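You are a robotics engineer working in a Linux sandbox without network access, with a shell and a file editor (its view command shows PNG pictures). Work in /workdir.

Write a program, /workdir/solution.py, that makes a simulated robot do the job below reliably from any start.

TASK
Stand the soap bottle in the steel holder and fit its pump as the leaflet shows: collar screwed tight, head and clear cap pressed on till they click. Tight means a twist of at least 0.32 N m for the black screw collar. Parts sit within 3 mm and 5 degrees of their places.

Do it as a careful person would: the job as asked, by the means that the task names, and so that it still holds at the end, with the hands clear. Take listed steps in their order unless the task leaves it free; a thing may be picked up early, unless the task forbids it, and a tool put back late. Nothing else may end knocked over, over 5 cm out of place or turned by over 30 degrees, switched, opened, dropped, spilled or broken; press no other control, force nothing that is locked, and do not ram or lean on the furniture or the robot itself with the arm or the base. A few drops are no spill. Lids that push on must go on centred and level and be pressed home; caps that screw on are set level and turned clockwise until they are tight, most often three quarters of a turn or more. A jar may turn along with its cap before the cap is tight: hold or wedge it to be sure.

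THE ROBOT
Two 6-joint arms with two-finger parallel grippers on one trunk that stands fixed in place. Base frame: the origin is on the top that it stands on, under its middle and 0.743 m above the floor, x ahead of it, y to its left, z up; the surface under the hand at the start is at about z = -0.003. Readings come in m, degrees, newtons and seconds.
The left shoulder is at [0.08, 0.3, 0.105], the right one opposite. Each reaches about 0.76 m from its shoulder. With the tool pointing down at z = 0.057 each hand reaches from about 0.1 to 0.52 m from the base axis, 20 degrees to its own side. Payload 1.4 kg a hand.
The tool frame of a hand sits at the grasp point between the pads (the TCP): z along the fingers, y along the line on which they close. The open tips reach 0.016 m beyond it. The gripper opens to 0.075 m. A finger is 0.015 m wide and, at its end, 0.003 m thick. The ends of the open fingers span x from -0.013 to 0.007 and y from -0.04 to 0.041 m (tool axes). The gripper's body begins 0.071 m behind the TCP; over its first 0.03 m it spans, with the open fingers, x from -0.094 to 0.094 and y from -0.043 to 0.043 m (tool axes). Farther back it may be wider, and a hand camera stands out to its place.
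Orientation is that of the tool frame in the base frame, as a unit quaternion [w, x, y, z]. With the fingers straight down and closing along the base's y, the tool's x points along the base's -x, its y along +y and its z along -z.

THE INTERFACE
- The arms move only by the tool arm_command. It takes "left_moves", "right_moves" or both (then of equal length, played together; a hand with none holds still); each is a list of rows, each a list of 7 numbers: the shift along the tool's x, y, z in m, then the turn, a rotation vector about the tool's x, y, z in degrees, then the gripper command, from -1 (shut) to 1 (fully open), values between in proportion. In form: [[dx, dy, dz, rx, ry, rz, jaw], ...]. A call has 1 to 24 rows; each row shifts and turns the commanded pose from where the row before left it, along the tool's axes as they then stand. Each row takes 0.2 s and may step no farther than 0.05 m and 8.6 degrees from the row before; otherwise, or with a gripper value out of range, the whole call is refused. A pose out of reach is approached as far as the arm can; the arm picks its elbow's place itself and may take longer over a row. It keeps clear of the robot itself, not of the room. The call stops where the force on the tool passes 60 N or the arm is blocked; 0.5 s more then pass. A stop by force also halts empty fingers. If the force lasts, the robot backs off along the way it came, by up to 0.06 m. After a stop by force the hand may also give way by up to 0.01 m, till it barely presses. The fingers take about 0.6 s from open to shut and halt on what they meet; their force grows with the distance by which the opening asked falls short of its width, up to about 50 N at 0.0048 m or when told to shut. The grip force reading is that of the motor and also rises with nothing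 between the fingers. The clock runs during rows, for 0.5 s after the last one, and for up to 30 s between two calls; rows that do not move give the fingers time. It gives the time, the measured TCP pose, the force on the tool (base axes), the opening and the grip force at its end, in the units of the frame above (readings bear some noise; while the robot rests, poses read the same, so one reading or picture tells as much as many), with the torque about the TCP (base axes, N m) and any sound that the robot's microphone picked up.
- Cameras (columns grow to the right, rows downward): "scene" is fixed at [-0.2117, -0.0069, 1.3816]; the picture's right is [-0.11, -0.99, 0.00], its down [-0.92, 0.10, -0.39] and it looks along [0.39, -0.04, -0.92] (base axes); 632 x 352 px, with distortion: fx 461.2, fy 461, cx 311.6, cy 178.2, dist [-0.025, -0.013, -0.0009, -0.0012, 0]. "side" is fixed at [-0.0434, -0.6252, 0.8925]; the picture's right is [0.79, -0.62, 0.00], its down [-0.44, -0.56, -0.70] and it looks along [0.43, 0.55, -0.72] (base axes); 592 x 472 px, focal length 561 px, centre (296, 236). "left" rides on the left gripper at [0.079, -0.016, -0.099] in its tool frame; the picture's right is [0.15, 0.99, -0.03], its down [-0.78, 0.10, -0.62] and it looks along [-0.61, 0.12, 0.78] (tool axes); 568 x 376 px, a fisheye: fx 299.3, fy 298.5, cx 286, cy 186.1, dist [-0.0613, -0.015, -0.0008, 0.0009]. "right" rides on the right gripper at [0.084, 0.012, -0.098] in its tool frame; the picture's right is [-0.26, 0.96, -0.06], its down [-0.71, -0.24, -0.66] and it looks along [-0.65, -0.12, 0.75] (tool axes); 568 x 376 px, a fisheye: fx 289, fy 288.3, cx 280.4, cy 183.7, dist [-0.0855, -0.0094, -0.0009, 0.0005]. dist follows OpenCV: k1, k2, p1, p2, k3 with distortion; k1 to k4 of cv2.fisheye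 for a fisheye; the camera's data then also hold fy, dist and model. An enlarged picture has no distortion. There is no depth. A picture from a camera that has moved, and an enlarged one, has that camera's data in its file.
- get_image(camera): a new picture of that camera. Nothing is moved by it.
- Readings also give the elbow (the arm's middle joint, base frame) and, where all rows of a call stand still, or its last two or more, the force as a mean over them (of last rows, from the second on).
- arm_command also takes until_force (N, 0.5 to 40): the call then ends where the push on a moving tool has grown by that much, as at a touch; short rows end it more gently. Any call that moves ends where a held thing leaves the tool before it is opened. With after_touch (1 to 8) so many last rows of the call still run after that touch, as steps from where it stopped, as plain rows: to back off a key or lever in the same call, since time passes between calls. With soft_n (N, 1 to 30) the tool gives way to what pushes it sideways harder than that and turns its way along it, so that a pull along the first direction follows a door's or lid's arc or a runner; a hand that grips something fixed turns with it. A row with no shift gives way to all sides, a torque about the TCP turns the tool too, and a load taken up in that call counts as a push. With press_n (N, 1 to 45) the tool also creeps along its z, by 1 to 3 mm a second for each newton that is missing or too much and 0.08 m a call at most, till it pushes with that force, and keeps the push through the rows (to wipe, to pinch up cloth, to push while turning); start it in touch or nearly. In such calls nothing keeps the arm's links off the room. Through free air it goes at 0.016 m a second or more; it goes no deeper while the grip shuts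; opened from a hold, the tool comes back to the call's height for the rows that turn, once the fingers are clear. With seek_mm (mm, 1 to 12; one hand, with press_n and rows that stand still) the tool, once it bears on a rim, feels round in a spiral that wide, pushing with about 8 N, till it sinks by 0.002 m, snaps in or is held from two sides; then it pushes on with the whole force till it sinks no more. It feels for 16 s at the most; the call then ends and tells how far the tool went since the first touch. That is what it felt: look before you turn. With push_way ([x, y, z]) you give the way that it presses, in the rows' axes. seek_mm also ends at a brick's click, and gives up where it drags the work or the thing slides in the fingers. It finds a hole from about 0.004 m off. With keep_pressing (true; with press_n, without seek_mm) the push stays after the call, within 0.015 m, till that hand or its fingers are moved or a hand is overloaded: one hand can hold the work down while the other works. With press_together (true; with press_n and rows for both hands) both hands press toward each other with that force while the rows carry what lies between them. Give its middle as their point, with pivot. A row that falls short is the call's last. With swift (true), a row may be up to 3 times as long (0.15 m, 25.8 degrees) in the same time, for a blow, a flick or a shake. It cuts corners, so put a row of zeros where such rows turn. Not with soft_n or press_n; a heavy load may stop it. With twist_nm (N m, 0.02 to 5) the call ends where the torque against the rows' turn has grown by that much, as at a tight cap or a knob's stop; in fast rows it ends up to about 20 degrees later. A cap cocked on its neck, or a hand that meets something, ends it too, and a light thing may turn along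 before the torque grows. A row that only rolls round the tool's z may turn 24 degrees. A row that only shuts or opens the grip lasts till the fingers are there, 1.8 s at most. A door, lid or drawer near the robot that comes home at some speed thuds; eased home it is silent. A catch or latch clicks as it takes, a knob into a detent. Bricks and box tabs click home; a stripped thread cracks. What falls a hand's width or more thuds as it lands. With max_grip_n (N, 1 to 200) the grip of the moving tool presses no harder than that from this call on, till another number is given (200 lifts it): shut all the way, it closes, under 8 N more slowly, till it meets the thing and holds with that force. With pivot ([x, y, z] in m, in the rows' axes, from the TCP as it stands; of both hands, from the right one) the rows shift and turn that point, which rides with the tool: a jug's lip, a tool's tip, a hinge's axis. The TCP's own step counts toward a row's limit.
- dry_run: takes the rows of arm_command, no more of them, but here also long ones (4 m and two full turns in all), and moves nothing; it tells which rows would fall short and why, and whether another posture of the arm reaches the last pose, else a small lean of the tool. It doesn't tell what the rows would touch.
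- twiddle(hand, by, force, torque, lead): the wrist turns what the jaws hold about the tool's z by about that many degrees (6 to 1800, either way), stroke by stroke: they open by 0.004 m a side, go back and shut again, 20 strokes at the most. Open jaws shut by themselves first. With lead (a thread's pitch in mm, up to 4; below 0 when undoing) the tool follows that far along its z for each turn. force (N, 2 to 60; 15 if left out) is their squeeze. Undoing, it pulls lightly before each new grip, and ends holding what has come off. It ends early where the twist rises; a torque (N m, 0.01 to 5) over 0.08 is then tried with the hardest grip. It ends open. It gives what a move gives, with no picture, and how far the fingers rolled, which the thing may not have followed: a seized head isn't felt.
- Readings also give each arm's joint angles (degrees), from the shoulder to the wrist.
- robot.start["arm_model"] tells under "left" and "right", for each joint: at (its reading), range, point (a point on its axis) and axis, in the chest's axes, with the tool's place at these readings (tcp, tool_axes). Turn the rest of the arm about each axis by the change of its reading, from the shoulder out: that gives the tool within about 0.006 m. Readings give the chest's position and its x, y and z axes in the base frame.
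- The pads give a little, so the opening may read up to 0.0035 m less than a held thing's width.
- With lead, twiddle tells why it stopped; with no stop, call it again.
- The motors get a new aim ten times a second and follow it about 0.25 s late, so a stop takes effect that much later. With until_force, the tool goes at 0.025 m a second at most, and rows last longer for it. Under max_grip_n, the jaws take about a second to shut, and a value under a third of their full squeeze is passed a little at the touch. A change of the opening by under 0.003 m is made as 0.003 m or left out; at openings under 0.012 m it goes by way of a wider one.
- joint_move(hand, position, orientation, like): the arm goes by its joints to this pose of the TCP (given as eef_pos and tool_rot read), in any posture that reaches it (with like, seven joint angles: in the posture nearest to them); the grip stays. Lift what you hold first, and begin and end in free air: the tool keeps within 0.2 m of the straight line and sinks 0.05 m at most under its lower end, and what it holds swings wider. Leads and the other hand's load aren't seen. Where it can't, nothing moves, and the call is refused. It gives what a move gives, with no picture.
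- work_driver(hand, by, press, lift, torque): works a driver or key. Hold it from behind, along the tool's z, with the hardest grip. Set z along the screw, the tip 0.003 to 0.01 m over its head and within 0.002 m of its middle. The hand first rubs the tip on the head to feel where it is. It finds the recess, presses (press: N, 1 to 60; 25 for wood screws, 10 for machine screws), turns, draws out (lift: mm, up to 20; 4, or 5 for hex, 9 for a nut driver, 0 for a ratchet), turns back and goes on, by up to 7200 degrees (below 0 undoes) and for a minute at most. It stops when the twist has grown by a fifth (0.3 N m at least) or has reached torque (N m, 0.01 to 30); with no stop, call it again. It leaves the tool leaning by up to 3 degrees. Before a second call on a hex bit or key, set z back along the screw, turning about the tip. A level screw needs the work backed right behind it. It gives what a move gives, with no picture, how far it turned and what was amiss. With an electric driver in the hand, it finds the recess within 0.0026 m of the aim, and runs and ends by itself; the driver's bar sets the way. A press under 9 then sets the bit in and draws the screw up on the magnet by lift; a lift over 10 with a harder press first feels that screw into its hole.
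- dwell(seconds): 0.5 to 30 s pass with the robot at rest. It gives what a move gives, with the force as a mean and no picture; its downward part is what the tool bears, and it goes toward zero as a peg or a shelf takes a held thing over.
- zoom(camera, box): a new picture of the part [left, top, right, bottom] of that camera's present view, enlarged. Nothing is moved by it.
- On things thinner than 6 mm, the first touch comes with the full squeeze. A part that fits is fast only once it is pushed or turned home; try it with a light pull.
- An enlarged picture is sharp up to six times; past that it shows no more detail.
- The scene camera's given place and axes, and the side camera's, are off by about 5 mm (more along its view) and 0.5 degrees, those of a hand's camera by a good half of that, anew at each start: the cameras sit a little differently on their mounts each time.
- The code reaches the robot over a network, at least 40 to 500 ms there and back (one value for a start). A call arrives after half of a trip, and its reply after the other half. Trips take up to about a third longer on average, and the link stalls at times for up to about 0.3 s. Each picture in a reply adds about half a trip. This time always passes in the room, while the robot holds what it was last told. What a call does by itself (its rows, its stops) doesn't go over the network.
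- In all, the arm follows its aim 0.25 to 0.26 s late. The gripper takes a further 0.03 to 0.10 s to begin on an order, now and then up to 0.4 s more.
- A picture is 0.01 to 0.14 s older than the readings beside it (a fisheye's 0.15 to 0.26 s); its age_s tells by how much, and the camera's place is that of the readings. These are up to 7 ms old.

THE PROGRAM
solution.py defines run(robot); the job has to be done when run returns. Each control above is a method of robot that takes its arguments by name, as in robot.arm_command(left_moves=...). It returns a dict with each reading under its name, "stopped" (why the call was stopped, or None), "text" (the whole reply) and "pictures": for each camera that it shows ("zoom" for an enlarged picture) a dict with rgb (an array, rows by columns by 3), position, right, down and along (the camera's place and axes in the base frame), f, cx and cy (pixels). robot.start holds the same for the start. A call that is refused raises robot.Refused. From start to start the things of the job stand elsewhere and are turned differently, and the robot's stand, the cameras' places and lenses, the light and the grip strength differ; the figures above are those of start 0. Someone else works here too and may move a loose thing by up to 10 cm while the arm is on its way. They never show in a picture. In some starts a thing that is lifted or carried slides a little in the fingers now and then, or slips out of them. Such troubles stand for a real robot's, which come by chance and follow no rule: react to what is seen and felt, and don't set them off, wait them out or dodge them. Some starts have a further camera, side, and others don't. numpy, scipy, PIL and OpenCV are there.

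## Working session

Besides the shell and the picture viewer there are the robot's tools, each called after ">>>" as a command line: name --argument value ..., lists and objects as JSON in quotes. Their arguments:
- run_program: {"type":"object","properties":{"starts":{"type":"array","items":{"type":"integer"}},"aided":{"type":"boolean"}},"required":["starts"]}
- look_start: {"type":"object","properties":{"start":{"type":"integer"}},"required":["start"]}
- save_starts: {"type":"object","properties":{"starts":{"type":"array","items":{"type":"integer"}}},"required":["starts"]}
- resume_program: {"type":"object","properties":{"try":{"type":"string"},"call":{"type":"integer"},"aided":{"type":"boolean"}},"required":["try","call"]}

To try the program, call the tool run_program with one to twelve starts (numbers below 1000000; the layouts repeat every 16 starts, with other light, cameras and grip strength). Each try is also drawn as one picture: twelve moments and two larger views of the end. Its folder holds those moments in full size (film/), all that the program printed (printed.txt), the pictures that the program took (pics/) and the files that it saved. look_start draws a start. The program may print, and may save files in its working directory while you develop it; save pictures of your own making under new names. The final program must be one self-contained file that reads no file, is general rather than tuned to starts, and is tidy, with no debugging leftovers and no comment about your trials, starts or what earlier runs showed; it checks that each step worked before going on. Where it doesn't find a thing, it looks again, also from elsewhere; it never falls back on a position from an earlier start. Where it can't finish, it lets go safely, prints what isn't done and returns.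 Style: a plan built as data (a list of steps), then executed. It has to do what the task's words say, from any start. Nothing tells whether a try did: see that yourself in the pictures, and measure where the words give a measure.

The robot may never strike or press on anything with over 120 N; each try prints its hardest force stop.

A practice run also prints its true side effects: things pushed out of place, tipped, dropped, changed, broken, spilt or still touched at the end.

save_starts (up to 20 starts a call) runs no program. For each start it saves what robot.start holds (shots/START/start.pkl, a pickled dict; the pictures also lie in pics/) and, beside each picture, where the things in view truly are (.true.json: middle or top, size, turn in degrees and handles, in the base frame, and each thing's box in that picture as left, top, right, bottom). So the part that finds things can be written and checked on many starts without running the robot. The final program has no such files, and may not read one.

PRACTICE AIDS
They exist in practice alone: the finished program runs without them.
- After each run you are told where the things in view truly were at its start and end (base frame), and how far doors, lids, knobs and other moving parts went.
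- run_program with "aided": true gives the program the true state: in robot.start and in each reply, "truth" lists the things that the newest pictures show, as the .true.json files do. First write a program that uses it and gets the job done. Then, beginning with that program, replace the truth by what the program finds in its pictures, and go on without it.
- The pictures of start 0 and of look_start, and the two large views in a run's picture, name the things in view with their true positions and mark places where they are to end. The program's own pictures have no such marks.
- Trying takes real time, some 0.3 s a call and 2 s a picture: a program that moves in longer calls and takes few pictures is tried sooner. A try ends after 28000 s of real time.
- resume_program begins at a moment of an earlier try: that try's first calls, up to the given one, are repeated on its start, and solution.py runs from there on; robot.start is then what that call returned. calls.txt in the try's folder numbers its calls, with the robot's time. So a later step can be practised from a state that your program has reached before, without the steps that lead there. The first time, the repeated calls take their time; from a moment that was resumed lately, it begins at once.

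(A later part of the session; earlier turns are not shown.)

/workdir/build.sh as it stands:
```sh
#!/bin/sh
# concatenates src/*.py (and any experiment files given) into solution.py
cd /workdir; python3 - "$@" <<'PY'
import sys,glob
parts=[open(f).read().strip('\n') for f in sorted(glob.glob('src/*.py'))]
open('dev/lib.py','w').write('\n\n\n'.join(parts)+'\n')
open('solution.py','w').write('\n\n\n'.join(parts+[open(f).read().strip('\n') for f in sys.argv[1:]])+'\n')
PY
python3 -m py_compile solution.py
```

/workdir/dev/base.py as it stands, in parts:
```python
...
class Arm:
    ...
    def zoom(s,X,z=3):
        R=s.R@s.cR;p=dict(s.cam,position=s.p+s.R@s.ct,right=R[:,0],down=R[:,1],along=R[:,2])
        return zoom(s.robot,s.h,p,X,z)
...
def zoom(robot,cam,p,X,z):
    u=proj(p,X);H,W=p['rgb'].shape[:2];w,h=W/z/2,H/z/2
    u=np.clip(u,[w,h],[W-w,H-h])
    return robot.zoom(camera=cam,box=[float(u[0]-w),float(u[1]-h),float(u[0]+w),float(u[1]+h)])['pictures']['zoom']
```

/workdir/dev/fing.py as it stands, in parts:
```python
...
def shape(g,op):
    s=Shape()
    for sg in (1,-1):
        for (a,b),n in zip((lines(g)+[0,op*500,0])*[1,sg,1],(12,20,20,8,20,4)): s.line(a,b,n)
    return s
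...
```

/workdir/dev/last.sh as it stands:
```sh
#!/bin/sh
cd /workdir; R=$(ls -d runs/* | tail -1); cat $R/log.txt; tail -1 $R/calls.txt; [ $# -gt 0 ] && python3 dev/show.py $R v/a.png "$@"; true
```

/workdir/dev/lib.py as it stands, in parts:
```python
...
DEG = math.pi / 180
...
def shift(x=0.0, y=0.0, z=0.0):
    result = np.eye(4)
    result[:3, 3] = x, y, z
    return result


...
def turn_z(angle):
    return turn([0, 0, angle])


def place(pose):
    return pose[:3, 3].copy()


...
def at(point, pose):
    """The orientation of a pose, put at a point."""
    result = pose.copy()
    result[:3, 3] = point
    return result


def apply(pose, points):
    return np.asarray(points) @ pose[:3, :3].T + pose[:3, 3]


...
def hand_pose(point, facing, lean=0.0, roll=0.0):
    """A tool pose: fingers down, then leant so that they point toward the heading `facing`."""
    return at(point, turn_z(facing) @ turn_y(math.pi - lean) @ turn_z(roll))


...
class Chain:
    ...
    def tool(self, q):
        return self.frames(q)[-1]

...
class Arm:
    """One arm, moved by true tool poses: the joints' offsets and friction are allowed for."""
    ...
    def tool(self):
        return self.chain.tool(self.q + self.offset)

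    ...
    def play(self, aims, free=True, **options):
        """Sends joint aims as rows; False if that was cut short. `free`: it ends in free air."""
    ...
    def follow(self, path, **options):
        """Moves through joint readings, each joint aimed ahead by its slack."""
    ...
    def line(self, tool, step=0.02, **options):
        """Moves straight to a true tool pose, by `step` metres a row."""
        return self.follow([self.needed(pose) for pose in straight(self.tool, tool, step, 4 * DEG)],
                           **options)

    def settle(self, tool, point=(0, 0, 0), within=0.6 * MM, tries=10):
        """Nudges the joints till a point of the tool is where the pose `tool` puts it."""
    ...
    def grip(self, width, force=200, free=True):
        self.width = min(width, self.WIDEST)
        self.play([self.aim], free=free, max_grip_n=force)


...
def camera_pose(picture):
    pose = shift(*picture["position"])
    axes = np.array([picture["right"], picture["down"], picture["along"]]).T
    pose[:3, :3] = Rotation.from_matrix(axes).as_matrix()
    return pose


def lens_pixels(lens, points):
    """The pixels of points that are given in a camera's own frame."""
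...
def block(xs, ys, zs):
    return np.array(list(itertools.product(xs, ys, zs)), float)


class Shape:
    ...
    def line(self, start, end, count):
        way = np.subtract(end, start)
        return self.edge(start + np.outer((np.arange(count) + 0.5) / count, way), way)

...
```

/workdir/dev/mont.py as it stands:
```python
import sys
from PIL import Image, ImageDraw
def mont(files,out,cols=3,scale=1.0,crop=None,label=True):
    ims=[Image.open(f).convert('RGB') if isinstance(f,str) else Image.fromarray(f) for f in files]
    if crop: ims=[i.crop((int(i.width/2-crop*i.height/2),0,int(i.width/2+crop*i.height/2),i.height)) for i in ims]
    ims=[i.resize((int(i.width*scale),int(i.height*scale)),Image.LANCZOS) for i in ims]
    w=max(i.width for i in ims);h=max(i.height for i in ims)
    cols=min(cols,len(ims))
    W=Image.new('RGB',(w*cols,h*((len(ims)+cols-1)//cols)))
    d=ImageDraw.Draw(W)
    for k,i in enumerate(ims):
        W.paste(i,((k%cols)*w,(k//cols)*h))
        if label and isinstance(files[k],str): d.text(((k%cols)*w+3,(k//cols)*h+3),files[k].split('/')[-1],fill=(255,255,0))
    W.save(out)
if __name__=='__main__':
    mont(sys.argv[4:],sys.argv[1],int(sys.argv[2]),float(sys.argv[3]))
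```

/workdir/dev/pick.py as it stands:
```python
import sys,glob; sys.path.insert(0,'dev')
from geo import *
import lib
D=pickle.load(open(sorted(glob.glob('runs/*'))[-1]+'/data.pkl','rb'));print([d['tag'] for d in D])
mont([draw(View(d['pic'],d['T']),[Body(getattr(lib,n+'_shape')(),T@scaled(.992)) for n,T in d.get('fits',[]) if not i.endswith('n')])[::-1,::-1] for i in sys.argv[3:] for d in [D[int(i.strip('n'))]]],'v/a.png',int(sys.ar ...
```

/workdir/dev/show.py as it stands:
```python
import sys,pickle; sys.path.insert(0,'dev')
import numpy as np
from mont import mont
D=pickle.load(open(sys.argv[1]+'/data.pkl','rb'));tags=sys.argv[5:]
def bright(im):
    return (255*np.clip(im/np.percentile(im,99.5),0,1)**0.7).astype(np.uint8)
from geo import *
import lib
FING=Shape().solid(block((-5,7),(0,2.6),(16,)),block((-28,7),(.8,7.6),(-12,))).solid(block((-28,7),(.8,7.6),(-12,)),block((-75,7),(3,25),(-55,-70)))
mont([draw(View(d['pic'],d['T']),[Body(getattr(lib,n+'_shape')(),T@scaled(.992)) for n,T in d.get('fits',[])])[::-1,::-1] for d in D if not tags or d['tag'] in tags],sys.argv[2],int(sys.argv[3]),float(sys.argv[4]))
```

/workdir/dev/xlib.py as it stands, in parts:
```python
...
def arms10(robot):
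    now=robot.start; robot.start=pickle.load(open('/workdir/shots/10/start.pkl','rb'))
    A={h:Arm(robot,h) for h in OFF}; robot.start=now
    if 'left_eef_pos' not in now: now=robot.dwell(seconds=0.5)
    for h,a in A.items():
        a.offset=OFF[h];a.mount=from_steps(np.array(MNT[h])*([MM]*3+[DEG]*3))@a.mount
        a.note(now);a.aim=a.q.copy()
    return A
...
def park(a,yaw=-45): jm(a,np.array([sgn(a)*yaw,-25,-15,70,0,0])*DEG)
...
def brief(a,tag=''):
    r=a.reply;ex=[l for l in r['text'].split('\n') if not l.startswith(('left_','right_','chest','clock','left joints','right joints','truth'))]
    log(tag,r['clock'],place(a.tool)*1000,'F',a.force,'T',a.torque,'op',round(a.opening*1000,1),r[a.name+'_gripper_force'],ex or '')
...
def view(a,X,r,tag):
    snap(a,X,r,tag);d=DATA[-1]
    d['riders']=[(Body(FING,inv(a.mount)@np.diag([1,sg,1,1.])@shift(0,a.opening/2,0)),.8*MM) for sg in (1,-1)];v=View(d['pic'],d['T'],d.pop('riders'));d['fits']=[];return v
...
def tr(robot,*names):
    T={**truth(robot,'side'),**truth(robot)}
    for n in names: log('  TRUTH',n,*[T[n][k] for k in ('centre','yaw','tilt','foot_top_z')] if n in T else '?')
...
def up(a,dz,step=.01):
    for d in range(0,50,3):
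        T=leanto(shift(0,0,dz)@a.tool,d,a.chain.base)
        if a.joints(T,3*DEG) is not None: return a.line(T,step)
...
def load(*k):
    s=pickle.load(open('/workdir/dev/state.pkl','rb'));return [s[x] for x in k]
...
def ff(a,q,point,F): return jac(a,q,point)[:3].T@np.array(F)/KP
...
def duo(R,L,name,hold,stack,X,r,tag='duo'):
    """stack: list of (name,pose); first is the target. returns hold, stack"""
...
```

View /workdir/v/a.png

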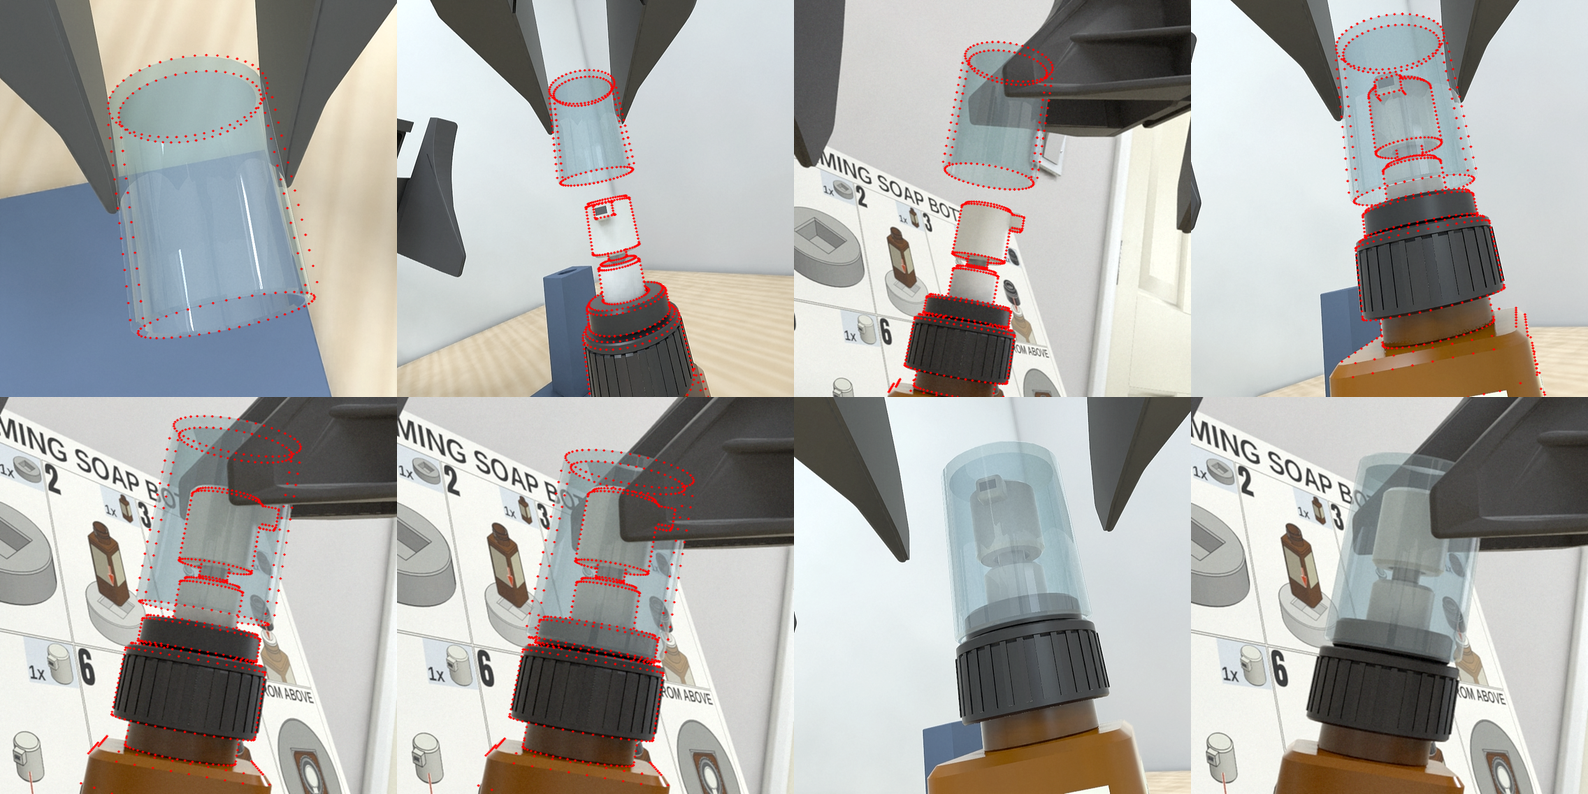

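```bash
cd /workdir && cat > dev/x11.py <<'EOF'
def run(robot):
    A=arms10(robot);L,R=A['left'],A['right'];R.width=.06
    P=shift(.251,-.018,.107);st=[('collar',P@shift(0,0,-.013)),('pump',P),('head',at(place(P)+[0,0,.028],turn_z(-140*DEG))),('bottle',at(place(P)-[0,0,.105],turn_z(-139*DEG)))]
    up(R,.05);R.grip(.016);top=place(P)+[0,0,.0565];G=lambda z:hand_pose(top+[0,0,z],55*DEG,18*DEG)@shift(-.005,0,-.016)
    R.line(G(.025));X=place(P)+[0,0,.025];K=P@shift(0,0,.0066)
    hold,st,rel=duo(R,L,'cap',inv(R.tool)@K,st,X,.05);K=R.tool@hold;top=apply(K,[0,0,.0496]);R.line(G(.004),.004);R.settle(G(.003),(.005,0,.016));R.line(G(-.002),.002,free=False);q0=R.q
    for f in range(4,60,4):
        R.play([q0+ff(R,q0,top,[0,0,-x]) for x in (f-2,f,f)],free=False);brief(R,'f%d'%f);t=R.reply['text'];tr(robot,'cap')
        if 'heard' in t: break
    view(L,X,.05,'side')
    R.play([q0+(R.aim-q0)*x for x in (.8,.6,.4,.2,.1)],free=False);R.line(G(.02));hold,st,rel=duo(R,L,'cap',inv(R.tool)@K,st,X,.05);tr(robot,'cap','head');park(R,0);park(L,0)
EOF
./build.sh dev/xlib.py dev/x11.py
```

```text
(no output)
```

>>> resume_program --try "022_start10" --call 618 --aided true

```text
start 10: the program ran to its end; ended at 553 s after 41 calls; force stops 0; side effects: none; picture: runs/023_start10/film.png
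truly, at the start (base frame, m): steel holder middle [0.256, -0.018, 0.006], turned 171.0 degrees; hand soap bottle middle [0.358, 0.14, 0.05], turned -110.0 degrees; foaming pump middle [0.348, 0.202, 0.07], turned -2.0 degrees; black screw collar middle [0.325, -0.275, 0.011], turned 64.0 degrees; white pump head middle [0.266, -0.172, 0.008], turned -69.0 degrees; clear cap middle [0.223, -0.261, 0.016], turned 108.0 degrees; pump leaflet middle [0.517, -0.305, 0.121], turned -88.0 degrees; bottle board middle [0.306, 0.167, 0.044], turned -88.0 degrees; cap board middle [0.264, -0.235, -0.006], turned -71.0 degrees
truly, at the end (base frame, m): steel holder middle [0.25, -0.017, 0.006], turned 133.0 degrees; hand soap bottle middle [0.25, -0.017, 0.053], turned -139.0 degrees; foaming pump middle [0.25, -0.017, 0.078], turned -80.0 degrees; black screw collar middle [0.25, -0.017, 0.106], turned -168.0 degrees; white pump head middle [0.248, -0.018, 0.145], turned -50.0 degrees; clear cap middle [0.25, -0.017, 0.137], turned -135.0 degrees; pump leaflet middle [0.517, -0.305, 0.121], turned -88.0 degrees; bottle board middle [0.305, 0.166, 0.044], turned -88.0 degrees; cap board middle [0.264, -0.235, -0.006], turned -71.0 degrees
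```

```bash
cd /workdir && dev/last.sh | cut -c1-250; python3 dev/pick.py 4 .7 0 2n 3n 4n >/dev/null
```

```text
  duo rel [-0.56 -0.06 19.33] [0.77 1.23] target [251.06 -19.88  94.85] scores [0.52 0.47 0.33 0.65 0.56 0.63 0.64 0.32 0.63 0.34]
f4 535.5 [249.   -19.82 179.75] F [ 0.4 -0.5  2.9] T [-0.02  0.03  0.03] op 15.4 0.1 
  TRUTH cap [0.25, -0.018, 0.138] -135.0 1 [0.113, 0.163]
f8 536.8 [248.41 -19.81 179.06] F [2.8 1.3 6.7] T [-0.06  0.06  0.  ] op 15.4 0.4 
  TRUTH cap [0.25, -0.018, 0.138] -135.0 1 [0.113, 0.163]
f12 538.2 [248.6  -19.83 178.37] F [ 0.2  0.4 10.2] T [-0.11  0.04  0.  ] op 15.4 0.0 
  TRUTH cap [0.25, -0.018, 0.138] -135.0 0 [0.113, 0.163]
f16 539.5 [248.2  -19.73 177.61] F [-0.1 -1.7 11.6] T [-0.08  0.03  0.01] op 15.4 0.0 
  TRUTH cap [0.25, -0.018, 0.138] -135.0 0 [0.113, 0.163]
f20 540.9 [246.62 -21.81 176.16] F [-1.4 -3.3 16.5] T [-0.08  0.02  0.01] op 15.4 0.2 
  TRUTH cap [0.249, -0.018, 0.137] -135.0 4 [0.111, 0.163]
f24 542.2 [246.38 -22.51 175.29] F [-1.5 -1.  20.3] T [-0.12  0.09 -0.01] op 15.4 0.1 
  TRUTH cap [0.249, -0.018, 0.137] -135.0 4 [0.111, 0.163]
f28 543.5 [246.19 -21.66 171.06] F [-0.1 -0.5 22.5] T [-0.18  0.07 -0.01] op 15.4 0.6 ['heard: snap']
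  TRUTH cap [0.25, -0.018, 0.137] -135.0 2 [0.111, 0.162]
  duo rel [-0.48  0.24 17.96] [0.87 1.27] target [252.66 -19.44  95.41] scores [0.57 0.48 0.33 0.67 0.55 0.58 0.58 0.33 0.63 0.47]
  TRUTH cap [0.25, -0.017, 0.137] -135.0 0 [0.112, 0.161]
  TRUTH head [0.248, -0.018, 0.145] -50.0 0 [0.134, 0.156]
659 553.4 s arm_command
```

View /workdir/v/a.png

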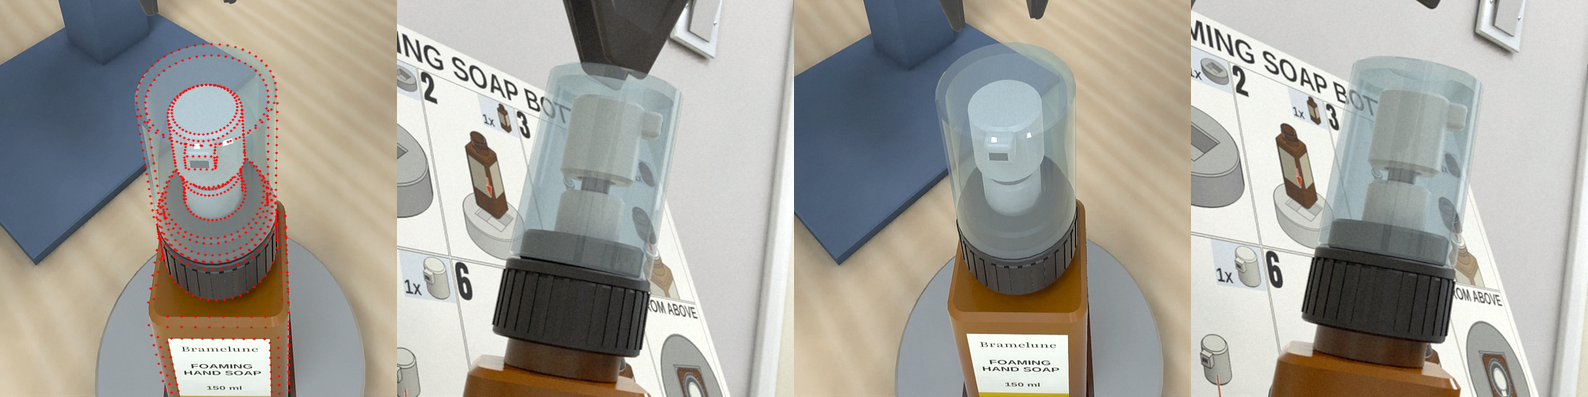

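```bash
cd /workdir
cat > dev/x12.py <<'EOF'
import pickle
def run(robot):
    A={h:Arm(robot,h) for h in ('left','right')}
    for a in A.values():
        a.line(shift(0,0,0.015)@a.tool); a.line(hand_pose(place(a.tool)+[0,0,.08],0,20*DEG))
        q=np.array([45 if a.name=='left' else -45,-25,-15,70,0,0])*DEG
        a.follow(np.linspace(a.q,q,21)[1:])
    r=robot.get_image(camera='scene');lens=r['pictures']['scene'];pose=camera_pose(lens)
    px=lens_pixels(lens,apply(inv(pose),block(np.linspace(-.02,.56,20),np.linspace(-.52,.44,30),(0,))))
    size=np.array(lens['rgb'].shape[1::-1]);tile=size/(1500*norm(place(pose)-[.3,0,0])/lens['f'])
    lo=np.clip(px.min(0),0,size);hi=np.clip(px.max(0),0,size);n=np.ceil((hi-lo)/tile/.97).astype(int);tiles=[]
    for u in np.linspace(lo[0],hi[0]-tile[0],n[0]):
        for v in np.linspace(lo[1],hi[1]-tile[1],n[1]):
            if np.all((px>[u,v])&(px<tile+[u,v]),axis=1).any(): tiles.append(robot.zoom(camera='scene',box=[float(x) for x in (u,v,min(u+tile[0],size[0]),min(v+tile[1],size[1]))])['pictures']['zoom'])
    print(len(tiles))
    pickle.dump(dict(lens=lens,tiles=tiles,truth=r['truth'],start=robot.start,q={h:a.q for h,a in A.items()}),open('survey.pkl','wb'))
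EOF
./build.sh dev/x12.py
```

```text
(no output)
```

>>> run_program --starts '[0,1,2,3,4,5,6,7]' --aided true

```text
start 0: the program ran to its end; ended at 15 s after 16 calls; force stops 0; side effects: none; picture: runs/024_start0/film.png
truly, at the start (base frame, m): steel holder middle [0.275, -0.044, 0.013], turned 173.0 degrees; hand soap bottle middle [0.352, 0.167, 0.059], turned 123.0 degrees; foaming pump middle [0.367, 0.249, 0.079], turned -65.0 degrees; black screw collar middle [0.41, -0.272, 0.018], turned 59.0 degrees; white pump head middle [0.319, -0.281, 0.016], turned -8.0 degrees; clear cap middle [0.459, -0.188, 0.016], turned 15.0 degrees; bottle board middle [0.326, 0.21, 0.053], turned -85.0 degrees; cap board middle [0.349, -0.264, 0.001], turned -57.0 degrees; pump leaflet middle [0.588, -0.317, 0.132], turned -84.0 degrees
truly, at the end (base frame, m): steel holder middle [0.275, -0.044, 0.013], turned 173.0 degrees; hand soap bottle middle [0.352, 0.167, 0.059], turned 123.0 degrees; foaming pump middle [0.367, 0.249, 0.079], turned -65.0 degrees; black screw collar middle [0.41, -0.272, 0.018], turned 59.0 degrees; white pump head middle [0.319, -0.281, 0.016], turned -8.0 degrees; clear cap middle [0.459, -0.188, 0.016], turned 15.0 degrees
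9

start 1: the program ran to its end; ended at 22 s after 21 calls; force stops 0; side effects: none; picture: runs/024_start1/film.png
truly, at the start (base frame, m): steel holder middle [0.336, -0.064, 0.015], turned -175.0 degrees; hand soap bottle middle [0.396, 0.092, 0.06], turned -167.0 degrees; foaming pump middle [0.414, 0.184, 0.08], turned 6.0 degrees; black screw collar middle [0.387, -0.196, 0.02], turned 173.0 degrees; white pump head middle [0.217, -0.164, 0.01], turned -117.0 degrees; clear cap middle [0.258, -0.29, 0.026], turned 170.0 degrees; cap board middle [0.339, -0.243, 0.003], turned -95.0 degrees; bottle board middle [0.37, 0.152, 0.054], turned -92.0 degrees; pump leaflet middle [0.55, -0.424, 0.126], turned -87.0 degrees
truly, at the end (base frame, m): steel holder middle [0.336, -0.064, 0.015], turned -175.0 degrees; hand soap bottle middle [0.396, 0.092, 0.06], turned -167.0 degrees; foaming pump middle [0.414, 0.184, 0.08], turned 6.0 degrees; black screw collar middle [0.387, -0.196, 0.02], turned 173.0 degrees; white pump head middle [0.217, -0.164, 0.01], turned -117.0 degrees; clear cap middle [0.258, -0.29, 0.026], turned 170.0 degrees
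14

start 2: the program ran to its end; ended at 24 s after 16 calls; force stops 0; side effects: none; picture: runs/024_start2/film.png
truly, at the start (base frame, m): steel holder middle [0.351, -0.006, 0.006], turned -74.0 degrees; hand soap bottle middle [0.336, 0.203, 0.05], turned 54.0 degrees; foaming pump middle [0.416, 0.17, 0.069], turned -89.0 degrees; black screw collar middle [0.237, -0.155, 0.007], turned -178.0 degrees; white pump head middle [0.324, -0.214, 0.009], turned 141.0 degrees; clear cap middle [0.185, -0.198, 0.009], turned 76.0 degrees; cap board middle [0.293, -0.261, -0.005], turned -121.0 degrees; bottle board middle [0.369, 0.145, 0.044], turned -100.0 degrees; pump leaflet middle [0.563, -0.413, 0.114], turned -98.0 degrees
truly, at the end (base frame, m): steel holder middle [0.351, -0.006, 0.006], turned -74.0 degrees; hand soap bottle middle [0.336, 0.203, 0.05], turned 54.0 degrees; foaming pump middle [0.416, 0.17, 0.069], turned -89.0 degrees; black screw collar middle [0.237, -0.155, 0.007], turned -178.0 degrees; white pump head middle [0.324, -0.214, 0.009], turned 141.0 degrees; clear cap middle [0.185, -0.198, 0.009], turned 76.0 degrees; cap board middle [0.293, -0.261, -0.005], turned -121.0 degrees
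9

start 3: the program ran to its end; ended at 16 s after 19 calls; force stops 0; side effects: none; picture: runs/024_start3/film.png
truly, at the start (base frame, m): steel holder middle [0.347, -0.025, 0.01], turned -172.0 degrees; hand soap bottle middle [0.398, 0.126, 0.054], turned -74.0 degrees; foaming pump middle [0.379, 0.215, 0.074], turned -2.0 degrees; black screw collar middle [0.324, -0.324, 0.014], turned -112.0 degrees; white pump head middle [0.385, -0.228, 0.004], turned 2.0 degrees; clear cap middle [0.188, -0.305, 0.012], turned 0.0 degrees; pump leaflet middle [0.533, -0.291, 0.135], turned -95.0 degrees; bottle board middle [0.336, 0.181, 0.048], turned -89.0 degrees; cap board middle [0.31, -0.314, -0.002], turned -89.0 degrees
truly, at the end (base frame, m): steel holder middle [0.347, -0.025, 0.01], turned -172.0 degrees; hand soap bottle middle [0.398, 0.126, 0.054], turned -74.0 degrees; foaming pump middle [0.379, 0.215, 0.074], turned -2.0 degrees; black screw collar middle [0.324, -0.324, 0.014], turned -112.0 degrees; white pump head middle [0.385, -0.228, 0.004], turned 2.0 degrees; clear cap middle [0.188, -0.305, 0.012], turned 0.0 degrees; cap board middle [0.31, -0.314, -0.002], turned -89.0 degrees
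12

start 4: the program ran to its end; ended at 20 s after 22 calls; force stops 0; side effects: none; picture: runs/024_start4/film.png
truly, at the start (base frame, m): steel holder middle [0.254, -0.098, 0.007], turned -3.0 degrees; hand soap bottle middle [0.34, 0.076, 0.052], turned -168.0 degrees; foaming pump middle [0.287, 0.14, 0.071], turned 82.0 degrees; black screw collar middle [0.253, -0.311, 0.012], turned -106.0 degrees; white pump head middle [0.283, -0.347, 0.01], turned 135.0 degrees; clear cap middle [0.34, -0.309, 0.018], turned 85.0 degrees; pump leaflet middle [0.507, -0.356, 0.128], turned -91.0 degrees; cap board middle [0.282, -0.344, -0.005], turned -91.0 degrees; bottle board middle [0.259, 0.093, 0.045], turned -68.0 degrees
truly, at the end (base frame, m): steel holder middle [0.254, -0.098, 0.007], turned -3.0 degrees; hand soap bottle middle [0.34, 0.076, 0.052], turned -168.0 degrees; foaming pump middle [0.287, 0.14, 0.071], turned 82.0 degrees; black screw collar middle [0.253, -0.311, 0.012], turned -106.0 degrees; white pump head middle [0.283, -0.347, 0.01], turned 135.0 degrees; clear cap middle [0.34, -0.309, 0.018], turned 85.0 degrees; cap board middle [0.282, -0.344, -0.005], turned -91.0 degrees; pump leaflet middle [0.507, -0.356, 0.128], turned -91.0 degrees
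15

start 5: the program ran to its end; ended at 17 s after 19 calls; force stops 0; side effects: none; picture: runs/024_start5/film.png
truly, at the start (base frame, m): steel holder middle [0.269, -0.022, 0.01], turned -45.0 degrees; hand soap bottle middle [0.317, 0.114, 0.055], turned 4.0 degrees; foaming pump middle [0.371, 0.209, 0.075], turned -115.0 degrees; black screw collar middle [0.221, -0.213, 0.015], turned -38.0 degrees; white pump head middle [0.294, -0.299, 0.012], turned 9.0 degrees; clear cap middle [0.317, -0.22, 0.021], turned -17.0 degrees; pump leaflet middle [0.509, -0.394, 0.131], turned -82.0 degrees; bottle board middle [0.325, 0.178, 0.049], turned -93.0 degrees; cap board middle [0.271, -0.274, -0.002], turned -100.0 degrees
truly, at the end (base frame, m): steel holder middle [0.269, -0.022, 0.01], turned -45.0 degrees; hand soap bottle middle [0.317, 0.114, 0.055], turned 4.0 degrees; foaming pump middle [0.371, 0.209, 0.075], turned -115.0 degrees; black screw collar middle [0.221, -0.213, 0.015], turned -38.0 degrees; white pump head middle [0.294, -0.299, 0.012], turned 9.0 degrees; clear cap middle [0.317, -0.22, 0.021], turned -17.0 degrees; pump leaflet middle [0.509, -0.394, 0.131], turned -82.0 degrees
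12

start 6: the program ran to its end; ended at 20 s after 19 calls; force stops 0; side effects: none; picture: runs/024_start6/film.png
truly, at the start (base frame, m): steel holder middle [0.319, -0.071, 0.016], turned 158.0 degrees; hand soap bottle middle [0.318, 0.104, 0.062], turned -115.0 degrees; foaming pump middle [0.387, 0.162, 0.082], turned -25.0 degrees; black screw collar middle [0.223, -0.276, 0.021], turned 145.0 degrees; white pump head middle [0.265, -0.331, 0.018], turned -179.0 degrees; clear cap middle [0.303, -0.338, 0.026], turned 80.0 degrees; pump leaflet middle [0.546, -0.339, 0.14], turned -91.0 degrees; bottle board middle [0.337, 0.135, 0.055], turned -99.0 degrees; cap board middle [0.256, -0.321, 0.003], turned -79.0 degrees
truly, at the end (base frame, m): steel holder middle [0.319, -0.071, 0.016], turned 158.0 degrees; hand soap bottle middle [0.318, 0.104, 0.062], turned -115.0 degrees; foaming pump middle [0.387, 0.162, 0.082], turned -25.0 degrees; black screw collar middle [0.223, -0.276, 0.021], turned 145.0 degrees; white pump head middle [0.265, -0.331, 0.018], turned -179.0 degrees; clear cap middle [0.303, -0.338, 0.026], turned 80.0 degrees; cap board middle [0.256, -0.321, 0.003], turned -79.0 degrees
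12

start 7: the program ran to its end; ended at 16 s after 16 calls; force stops 0; side effects: none; picture: runs/024_start7/film.png
truly, at the start (base frame, m): steel holder middle [0.361, -0.139, 0.013], turned 38.0 degrees; hand soap bottle middle [0.356, 0.115, 0.056], turned 127.0 degrees; foaming pump middle [0.351, 0.181, 0.075], turned -14.0 degrees; black screw collar middle [0.34, -0.281, 0.018], turned 177.0 degrees; white pump head middle [0.428, -0.333, 0.008], turned -151.0 degrees; clear cap middle [0.249, -0.304, 0.024], turned -20.0 degrees; cap board middle [0.318, -0.336, 0.002], turned -84.0 degrees; bottle board middle [0.317, 0.141, 0.05], turned -77.0 degrees; pump leaflet middle [0.556, -0.378, 0.123], turned -86.0 degrees
truly, at the end (base frame, m): steel holder middle [0.361, -0.139, 0.013], turned 38.0 degrees; hand soap bottle middle [0.356, 0.115, 0.056], turned 127.0 degrees; foaming pump middle [0.351, 0.181, 0.075], turned -14.0 degrees; black screw collar middle [0.34, -0.281, 0.018], turned 177.0 degrees; white pump head middle [0.428, -0.333, 0.008], turned -151.0 degrees; clear cap middle [0.249, -0.304, 0.024], turned -20.0 degrees; cap board middle [0.318, -0.336, 0.002], turned -84.0 degrees
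9
```

>>> run_program --starts '[8,9,10,11,12,13,14,15]' --aided true

```text
start 8: the program ran to its end; ended at 16 s after 16 calls; force stops 0; side effects: none; picture: runs/025_start8/film.png
truly, at the start (base frame, m): steel holder middle [0.264, -0.043, 0.007], turned 123.0 degrees; hand soap bottle middle [0.246, 0.171, 0.05], turned -15.0 degrees; foaming pump middle [0.301, 0.216, 0.07], turned 29.0 degrees; black screw collar middle [0.311, -0.26, 0.011], turned 169.0 degrees; white pump head middle [0.151, -0.245, 0.002], turned -84.0 degrees; clear cap middle [0.259, -0.226, 0.017], turned 63.0 degrees; pump leaflet middle [0.501, -0.293, 0.116], turned -87.0 degrees; bottle board middle [0.281, 0.166, 0.044], turned -60.0 degrees; cap board middle [0.261, -0.212, -0.005], turned -86.0 degrees
truly, at the end (base frame, m): steel holder middle [0.264, -0.043, 0.007], turned 123.0 degrees; hand soap bottle middle [0.246, 0.171, 0.05], turned -15.0 degrees; foaming pump middle [0.301, 0.216, 0.07], turned 29.0 degrees; black screw collar middle [0.311, -0.26, 0.011], turned 169.0 degrees; white pump head middle [0.151, -0.245, 0.002], turned -84.0 degrees; clear cap middle [0.259, -0.226, 0.017], turned 63.0 degrees; pump leaflet middle [0.501, -0.293, 0.116], turned -87.0 degrees
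9

start 9: the program ran to its end; ended at 17 s after 19 calls; force stops 0; side effects: none; picture: runs/025_start9/film.png
truly, at the start (base frame, m): steel holder middle [0.286, -0.126, 0.012], turned 142.0 degrees; hand soap bottle middle [0.22, 0.036, 0.057], turned -141.0 degrees; foaming pump middle [0.326, 0.066, 0.077], turned 89.0 degrees; black screw collar middle [0.175, -0.284, 0.017], turned -109.0 degrees; white pump head middle [0.239, -0.34, 0.015], turned -2.0 degrees; clear cap middle [0.312, -0.385, 0.015], turned 96.0 degrees; pump leaflet middle [0.48, -0.461, 0.134], turned -96.0 degrees; cap board middle [0.209, -0.351, 0.0], turned -90.0 degrees; bottle board middle [0.278, 0.04, 0.051], turned -100.0 degrees
truly, at the end (base frame, m): steel holder middle [0.286, -0.126, 0.012], turned 142.0 degrees; hand soap bottle middle [0.22, 0.036, 0.057], turned -141.0 degrees; foaming pump middle [0.326, 0.066, 0.077], turned 89.0 degrees; black screw collar middle [0.175, -0.284, 0.017], turned -109.0 degrees; white pump head middle [0.239, -0.34, 0.015], turned -2.0 degrees; clear cap middle [0.312, -0.385, 0.015], turned 96.0 degrees; pump leaflet middle [0.48, -0.461, 0.134], turned -96.0 degrees; cap board middle [0.209, -0.351, 0.0], turned -90.0 degrees
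12

start 10: the program ran to its end; ended at 16 s after 19 calls; force stops 0; side effects: none; picture: runs/025_start10/film.png
truly, at the start (base frame, m): steel holder middle [0.256, -0.018, 0.006], turned 171.0 degrees; hand soap bottle middle [0.358, 0.14, 0.05], turned -110.0 degrees; foaming pump middle [0.348, 0.202, 0.07], turned -2.0 degrees; black screw collar middle [0.325, -0.275, 0.011], turned 64.0 degrees; white pump head middle [0.266, -0.172, 0.008], turned -69.0 degrees; clear cap middle [0.223, -0.261, 0.016], turned 108.0 degrees; pump leaflet middle [0.517, -0.305, 0.121], turned -88.0 degrees; bottle board middle [0.306, 0.167, 0.044], turned -88.0 degrees; cap board middle [0.264, -0.235, -0.006], turned -71.0 degrees
truly, at the end (base frame, m): steel holder middle [0.256, -0.018, 0.006], turned 171.0 degrees; hand soap bottle middle [0.358, 0.14, 0.05], turned -110.0 degrees; foaming pump middle [0.348, 0.202, 0.07], turned -2.0 degrees; black screw collar middle [0.325, -0.275, 0.011], turned 64.0 degrees; white pump head middle [0.266, -0.172, 0.008], turned -69.0 degrees; clear cap middle [0.223, -0.261, 0.016], turned 108.0 degrees; pump leaflet middle [0.517, -0.305, 0.121], turned -88.0 degrees; cap board middle [0.264, -0.235, -0.006], turned -71.0 degrees
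12

start 11: the program ran to its end; ended at 16 s after 21 calls; force stops 0; side effects: none; picture: runs/025_start11/film.png
truly, at the start (base frame, m): steel holder middle [0.337, -0.092, 0.006], turned 167.0 degrees; hand soap bottle middle [0.338, 0.067, 0.053], turned -57.0 degrees; foaming pump middle [0.428, 0.145, 0.073], turned 174.0 degrees; black screw collar middle [0.245, -0.379, 0.004], turned -121.0 degrees; white pump head middle [0.414, -0.267, 0.009], turned -167.0 degrees; clear cap middle [0.366, -0.348, 0.017], turned 16.0 degrees; cap board middle [0.358, -0.354, -0.006], turned -77.0 degrees; bottle board middle [0.381, 0.113, 0.046], turned -94.0 degrees; pump leaflet middle [0.584, -0.407, 0.133], turned -87.0 degrees
truly, at the end (base frame, m): steel holder middle [0.337, -0.092, 0.006], turned 167.0 degrees; hand soap bottle middle [0.338, 0.067, 0.053], turned -57.0 degrees; foaming pump middle [0.428, 0.145, 0.073], turned 174.0 degrees; black screw collar middle [0.245, -0.379, 0.004], turned -121.0 degrees; white pump head middle [0.414, -0.267, 0.009], turned -167.0 degrees; clear cap middle [0.366, -0.348, 0.017], turned 16.0 degrees; cap board middle [0.358, -0.354, -0.006], turned -77.0 degrees
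14

start 12: the program ran to its end; ended at 21 s after 16 calls; force stops 0; side effects: none; picture: runs/025_start12/film.png
truly, at the start (base frame, m): steel holder middle [0.32, 0.05, 0.008], turned -9.0 degrees; hand soap bottle middle [0.285, 0.15, 0.054], turned 38.0 degrees; foaming pump middle [0.335, 0.276, 0.074], turned 55.0 degrees; black screw collar middle [0.339, -0.227, 0.013], turned -164.0 degrees; white pump head middle [0.292, -0.081, 0.003], turned -144.0 degrees; clear cap middle [0.381, -0.158, 0.011], turned -17.0 degrees; pump leaflet middle [0.512, -0.33, 0.135], turned -93.0 degrees; bottle board middle [0.305, 0.229, 0.047], turned -70.0 degrees; cap board middle [0.272, -0.218, -0.004], turned -130.0 degrees
truly, at the end (base frame, m): steel holder middle [0.32, 0.05, 0.008], turned -9.0 degrees; hand soap bottle middle [0.285, 0.15, 0.054], turned 38.0 degrees; foaming pump middle [0.335, 0.276, 0.074], turned 55.0 degrees; black screw collar middle [0.339, -0.227, 0.013], turned -164.0 degrees; white pump head middle [0.292, -0.081, 0.003], turned -144.0 degrees; clear cap middle [0.381, -0.158, 0.011], turned -17.0 degrees; pump leaflet middle [0.512, -0.33, 0.135], turned -93.0 degrees; bottle board middle [0.305, 0.229, 0.047], turned -70.0 degrees
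9

start 13: the program ran to its end; ended at 16 s after 21 calls; force stops 0; side effects: none; picture: runs/025_start13/film.png
truly, at the start (base frame, m): steel holder middle [0.266, 0.004, 0.01], turned -128.0 degrees; hand soap bottle middle [0.265, 0.292, 0.056], turned 135.0 degrees; foaming pump middle [0.323, 0.283, 0.076], turned 116.0 degrees; black screw collar middle [0.268, -0.084, 0.007], turned 178.0 degrees; white pump head middle [0.194, -0.214, 0.012], turned 90.0 degrees; clear cap middle [0.387, -0.205, 0.012], turned -1.0 degrees; bottle board middle [0.28, 0.246, 0.049], turned -88.0 degrees; pump leaflet middle [0.562, -0.222, 0.12], turned -84.0 degrees; cap board middle [0.28, -0.191, -0.002], turned -96.0 degrees
truly, at the end (base frame, m): steel holder middle [0.266, 0.004, 0.01], turned -128.0 degrees; hand soap bottle middle [0.265, 0.292, 0.056], turned 135.0 degrees; foaming pump middle [0.323, 0.283, 0.076], turned 116.0 degrees; black screw collar middle [0.268, -0.084, 0.007], turned 178.0 degrees; white pump head middle [0.194, -0.214, 0.012], turned 90.0 degrees; clear cap middle [0.387, -0.205, 0.012], turned -1.0 degrees; bottle board middle [0.28, 0.246, 0.049], turned -88.0 degrees
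14

start 14: the program ran to its end; ended at 18 s after 19 calls; force stops 0; side effects: none; picture: runs/025_start14/film.png
truly, at the start (base frame, m): steel holder middle [0.346, -0.034, 0.015], turned 23.0 degrees; hand soap bottle middle [0.023, 0.114, 0.054], turned 11.0 degrees; foaming pump middle [0.16, 0.192, 0.077], turned -112.0 degrees; black screw collar middle [0.404, -0.162, 0.02], turned -104.0 degrees; white pump head middle [0.432, -0.218, 0.018], turned 2.0 degrees; clear cap middle [0.447, -0.132, 0.026], turned 133.0 degrees; cap board middle [0.405, -0.202, 0.003], turned -47.0 degrees; bottle board middle [0.148, 0.14, 0.052], turned -51.0 degrees; pump leaflet middle [0.687, -0.121, 0.138], turned -52.0 degrees
truly, at the end (base frame, m): steel holder middle [0.346, -0.034, 0.015], turned 23.0 degrees; hand soap bottle middle [0.023, 0.114, 0.054], turned 11.0 degrees; foaming pump middle [0.16, 0.192, 0.077], turned -112.0 degrees; black screw collar middle [0.404, -0.162, 0.02], turned -104.0 degrees; white pump head middle [0.432, -0.218, 0.018], turned 2.0 degrees; clear cap middle [0.447, -0.132, 0.026], turned 133.0 degrees
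12

start 15: the program ran to its end; ended at 17 s after 17 calls; force stops 0; side effects: none; picture: runs/025_start15/film.png
truly, at the start (base frame, m): steel holder middle [0.257, -0.112, 0.007], turned 40.0 degrees; hand soap bottle middle [0.349, 0.044, 0.054], turned -57.0 degrees; foaming pump middle [0.355, 0.139, 0.074], turned 85.0 degrees; black screw collar middle [0.226, -0.37, 0.012], turned -147.0 degrees; white pump head middle [0.365, -0.327, 0.01], turned -60.0 degrees; clear cap middle [0.282, -0.338, 0.018], turned 117.0 degrees; cap board middle [0.292, -0.356, -0.005], turned -121.0 degrees; bottle board middle [0.315, 0.099, 0.047], turned -83.0 degrees; pump leaflet middle [0.556, -0.461, 0.114], turned -95.0 degrees
truly, at the end (base frame, m): steel holder middle [0.257, -0.112, 0.007], turned 40.0 degrees; hand soap bottle middle [0.349, 0.044, 0.054], turned -57.0 degrees; foaming pump middle [0.355, 0.139, 0.074], turned 85.0 degrees; black screw collar middle [0.226, -0.37, 0.012], turned -147.0 degrees; white pump head middle [0.365, -0.327, 0.01], turned -60.0 degrees; clear cap middle [0.282, -0.338, 0.018], turned 117.0 degrees; cap board middle [0.292, -0.356, -0.005], turned -121.0 degrees
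10
```

```bash
cd /workdir && mkdir -p data && for d in runs/02[45]_start*; do cp $d/survey.pkl data/survey${d##*start}.pkl; done; python3 - <<'EOF'
import sys,pickle; sys.path.insert(0,'dev')
from mont import mont
mont([pickle.load(open(f'data/survey{i}.pkl','rb'))['lens']['rgb'] for i in range(16)],'v/a.png',4,.75)
EOF
```

```text
(no output)
```

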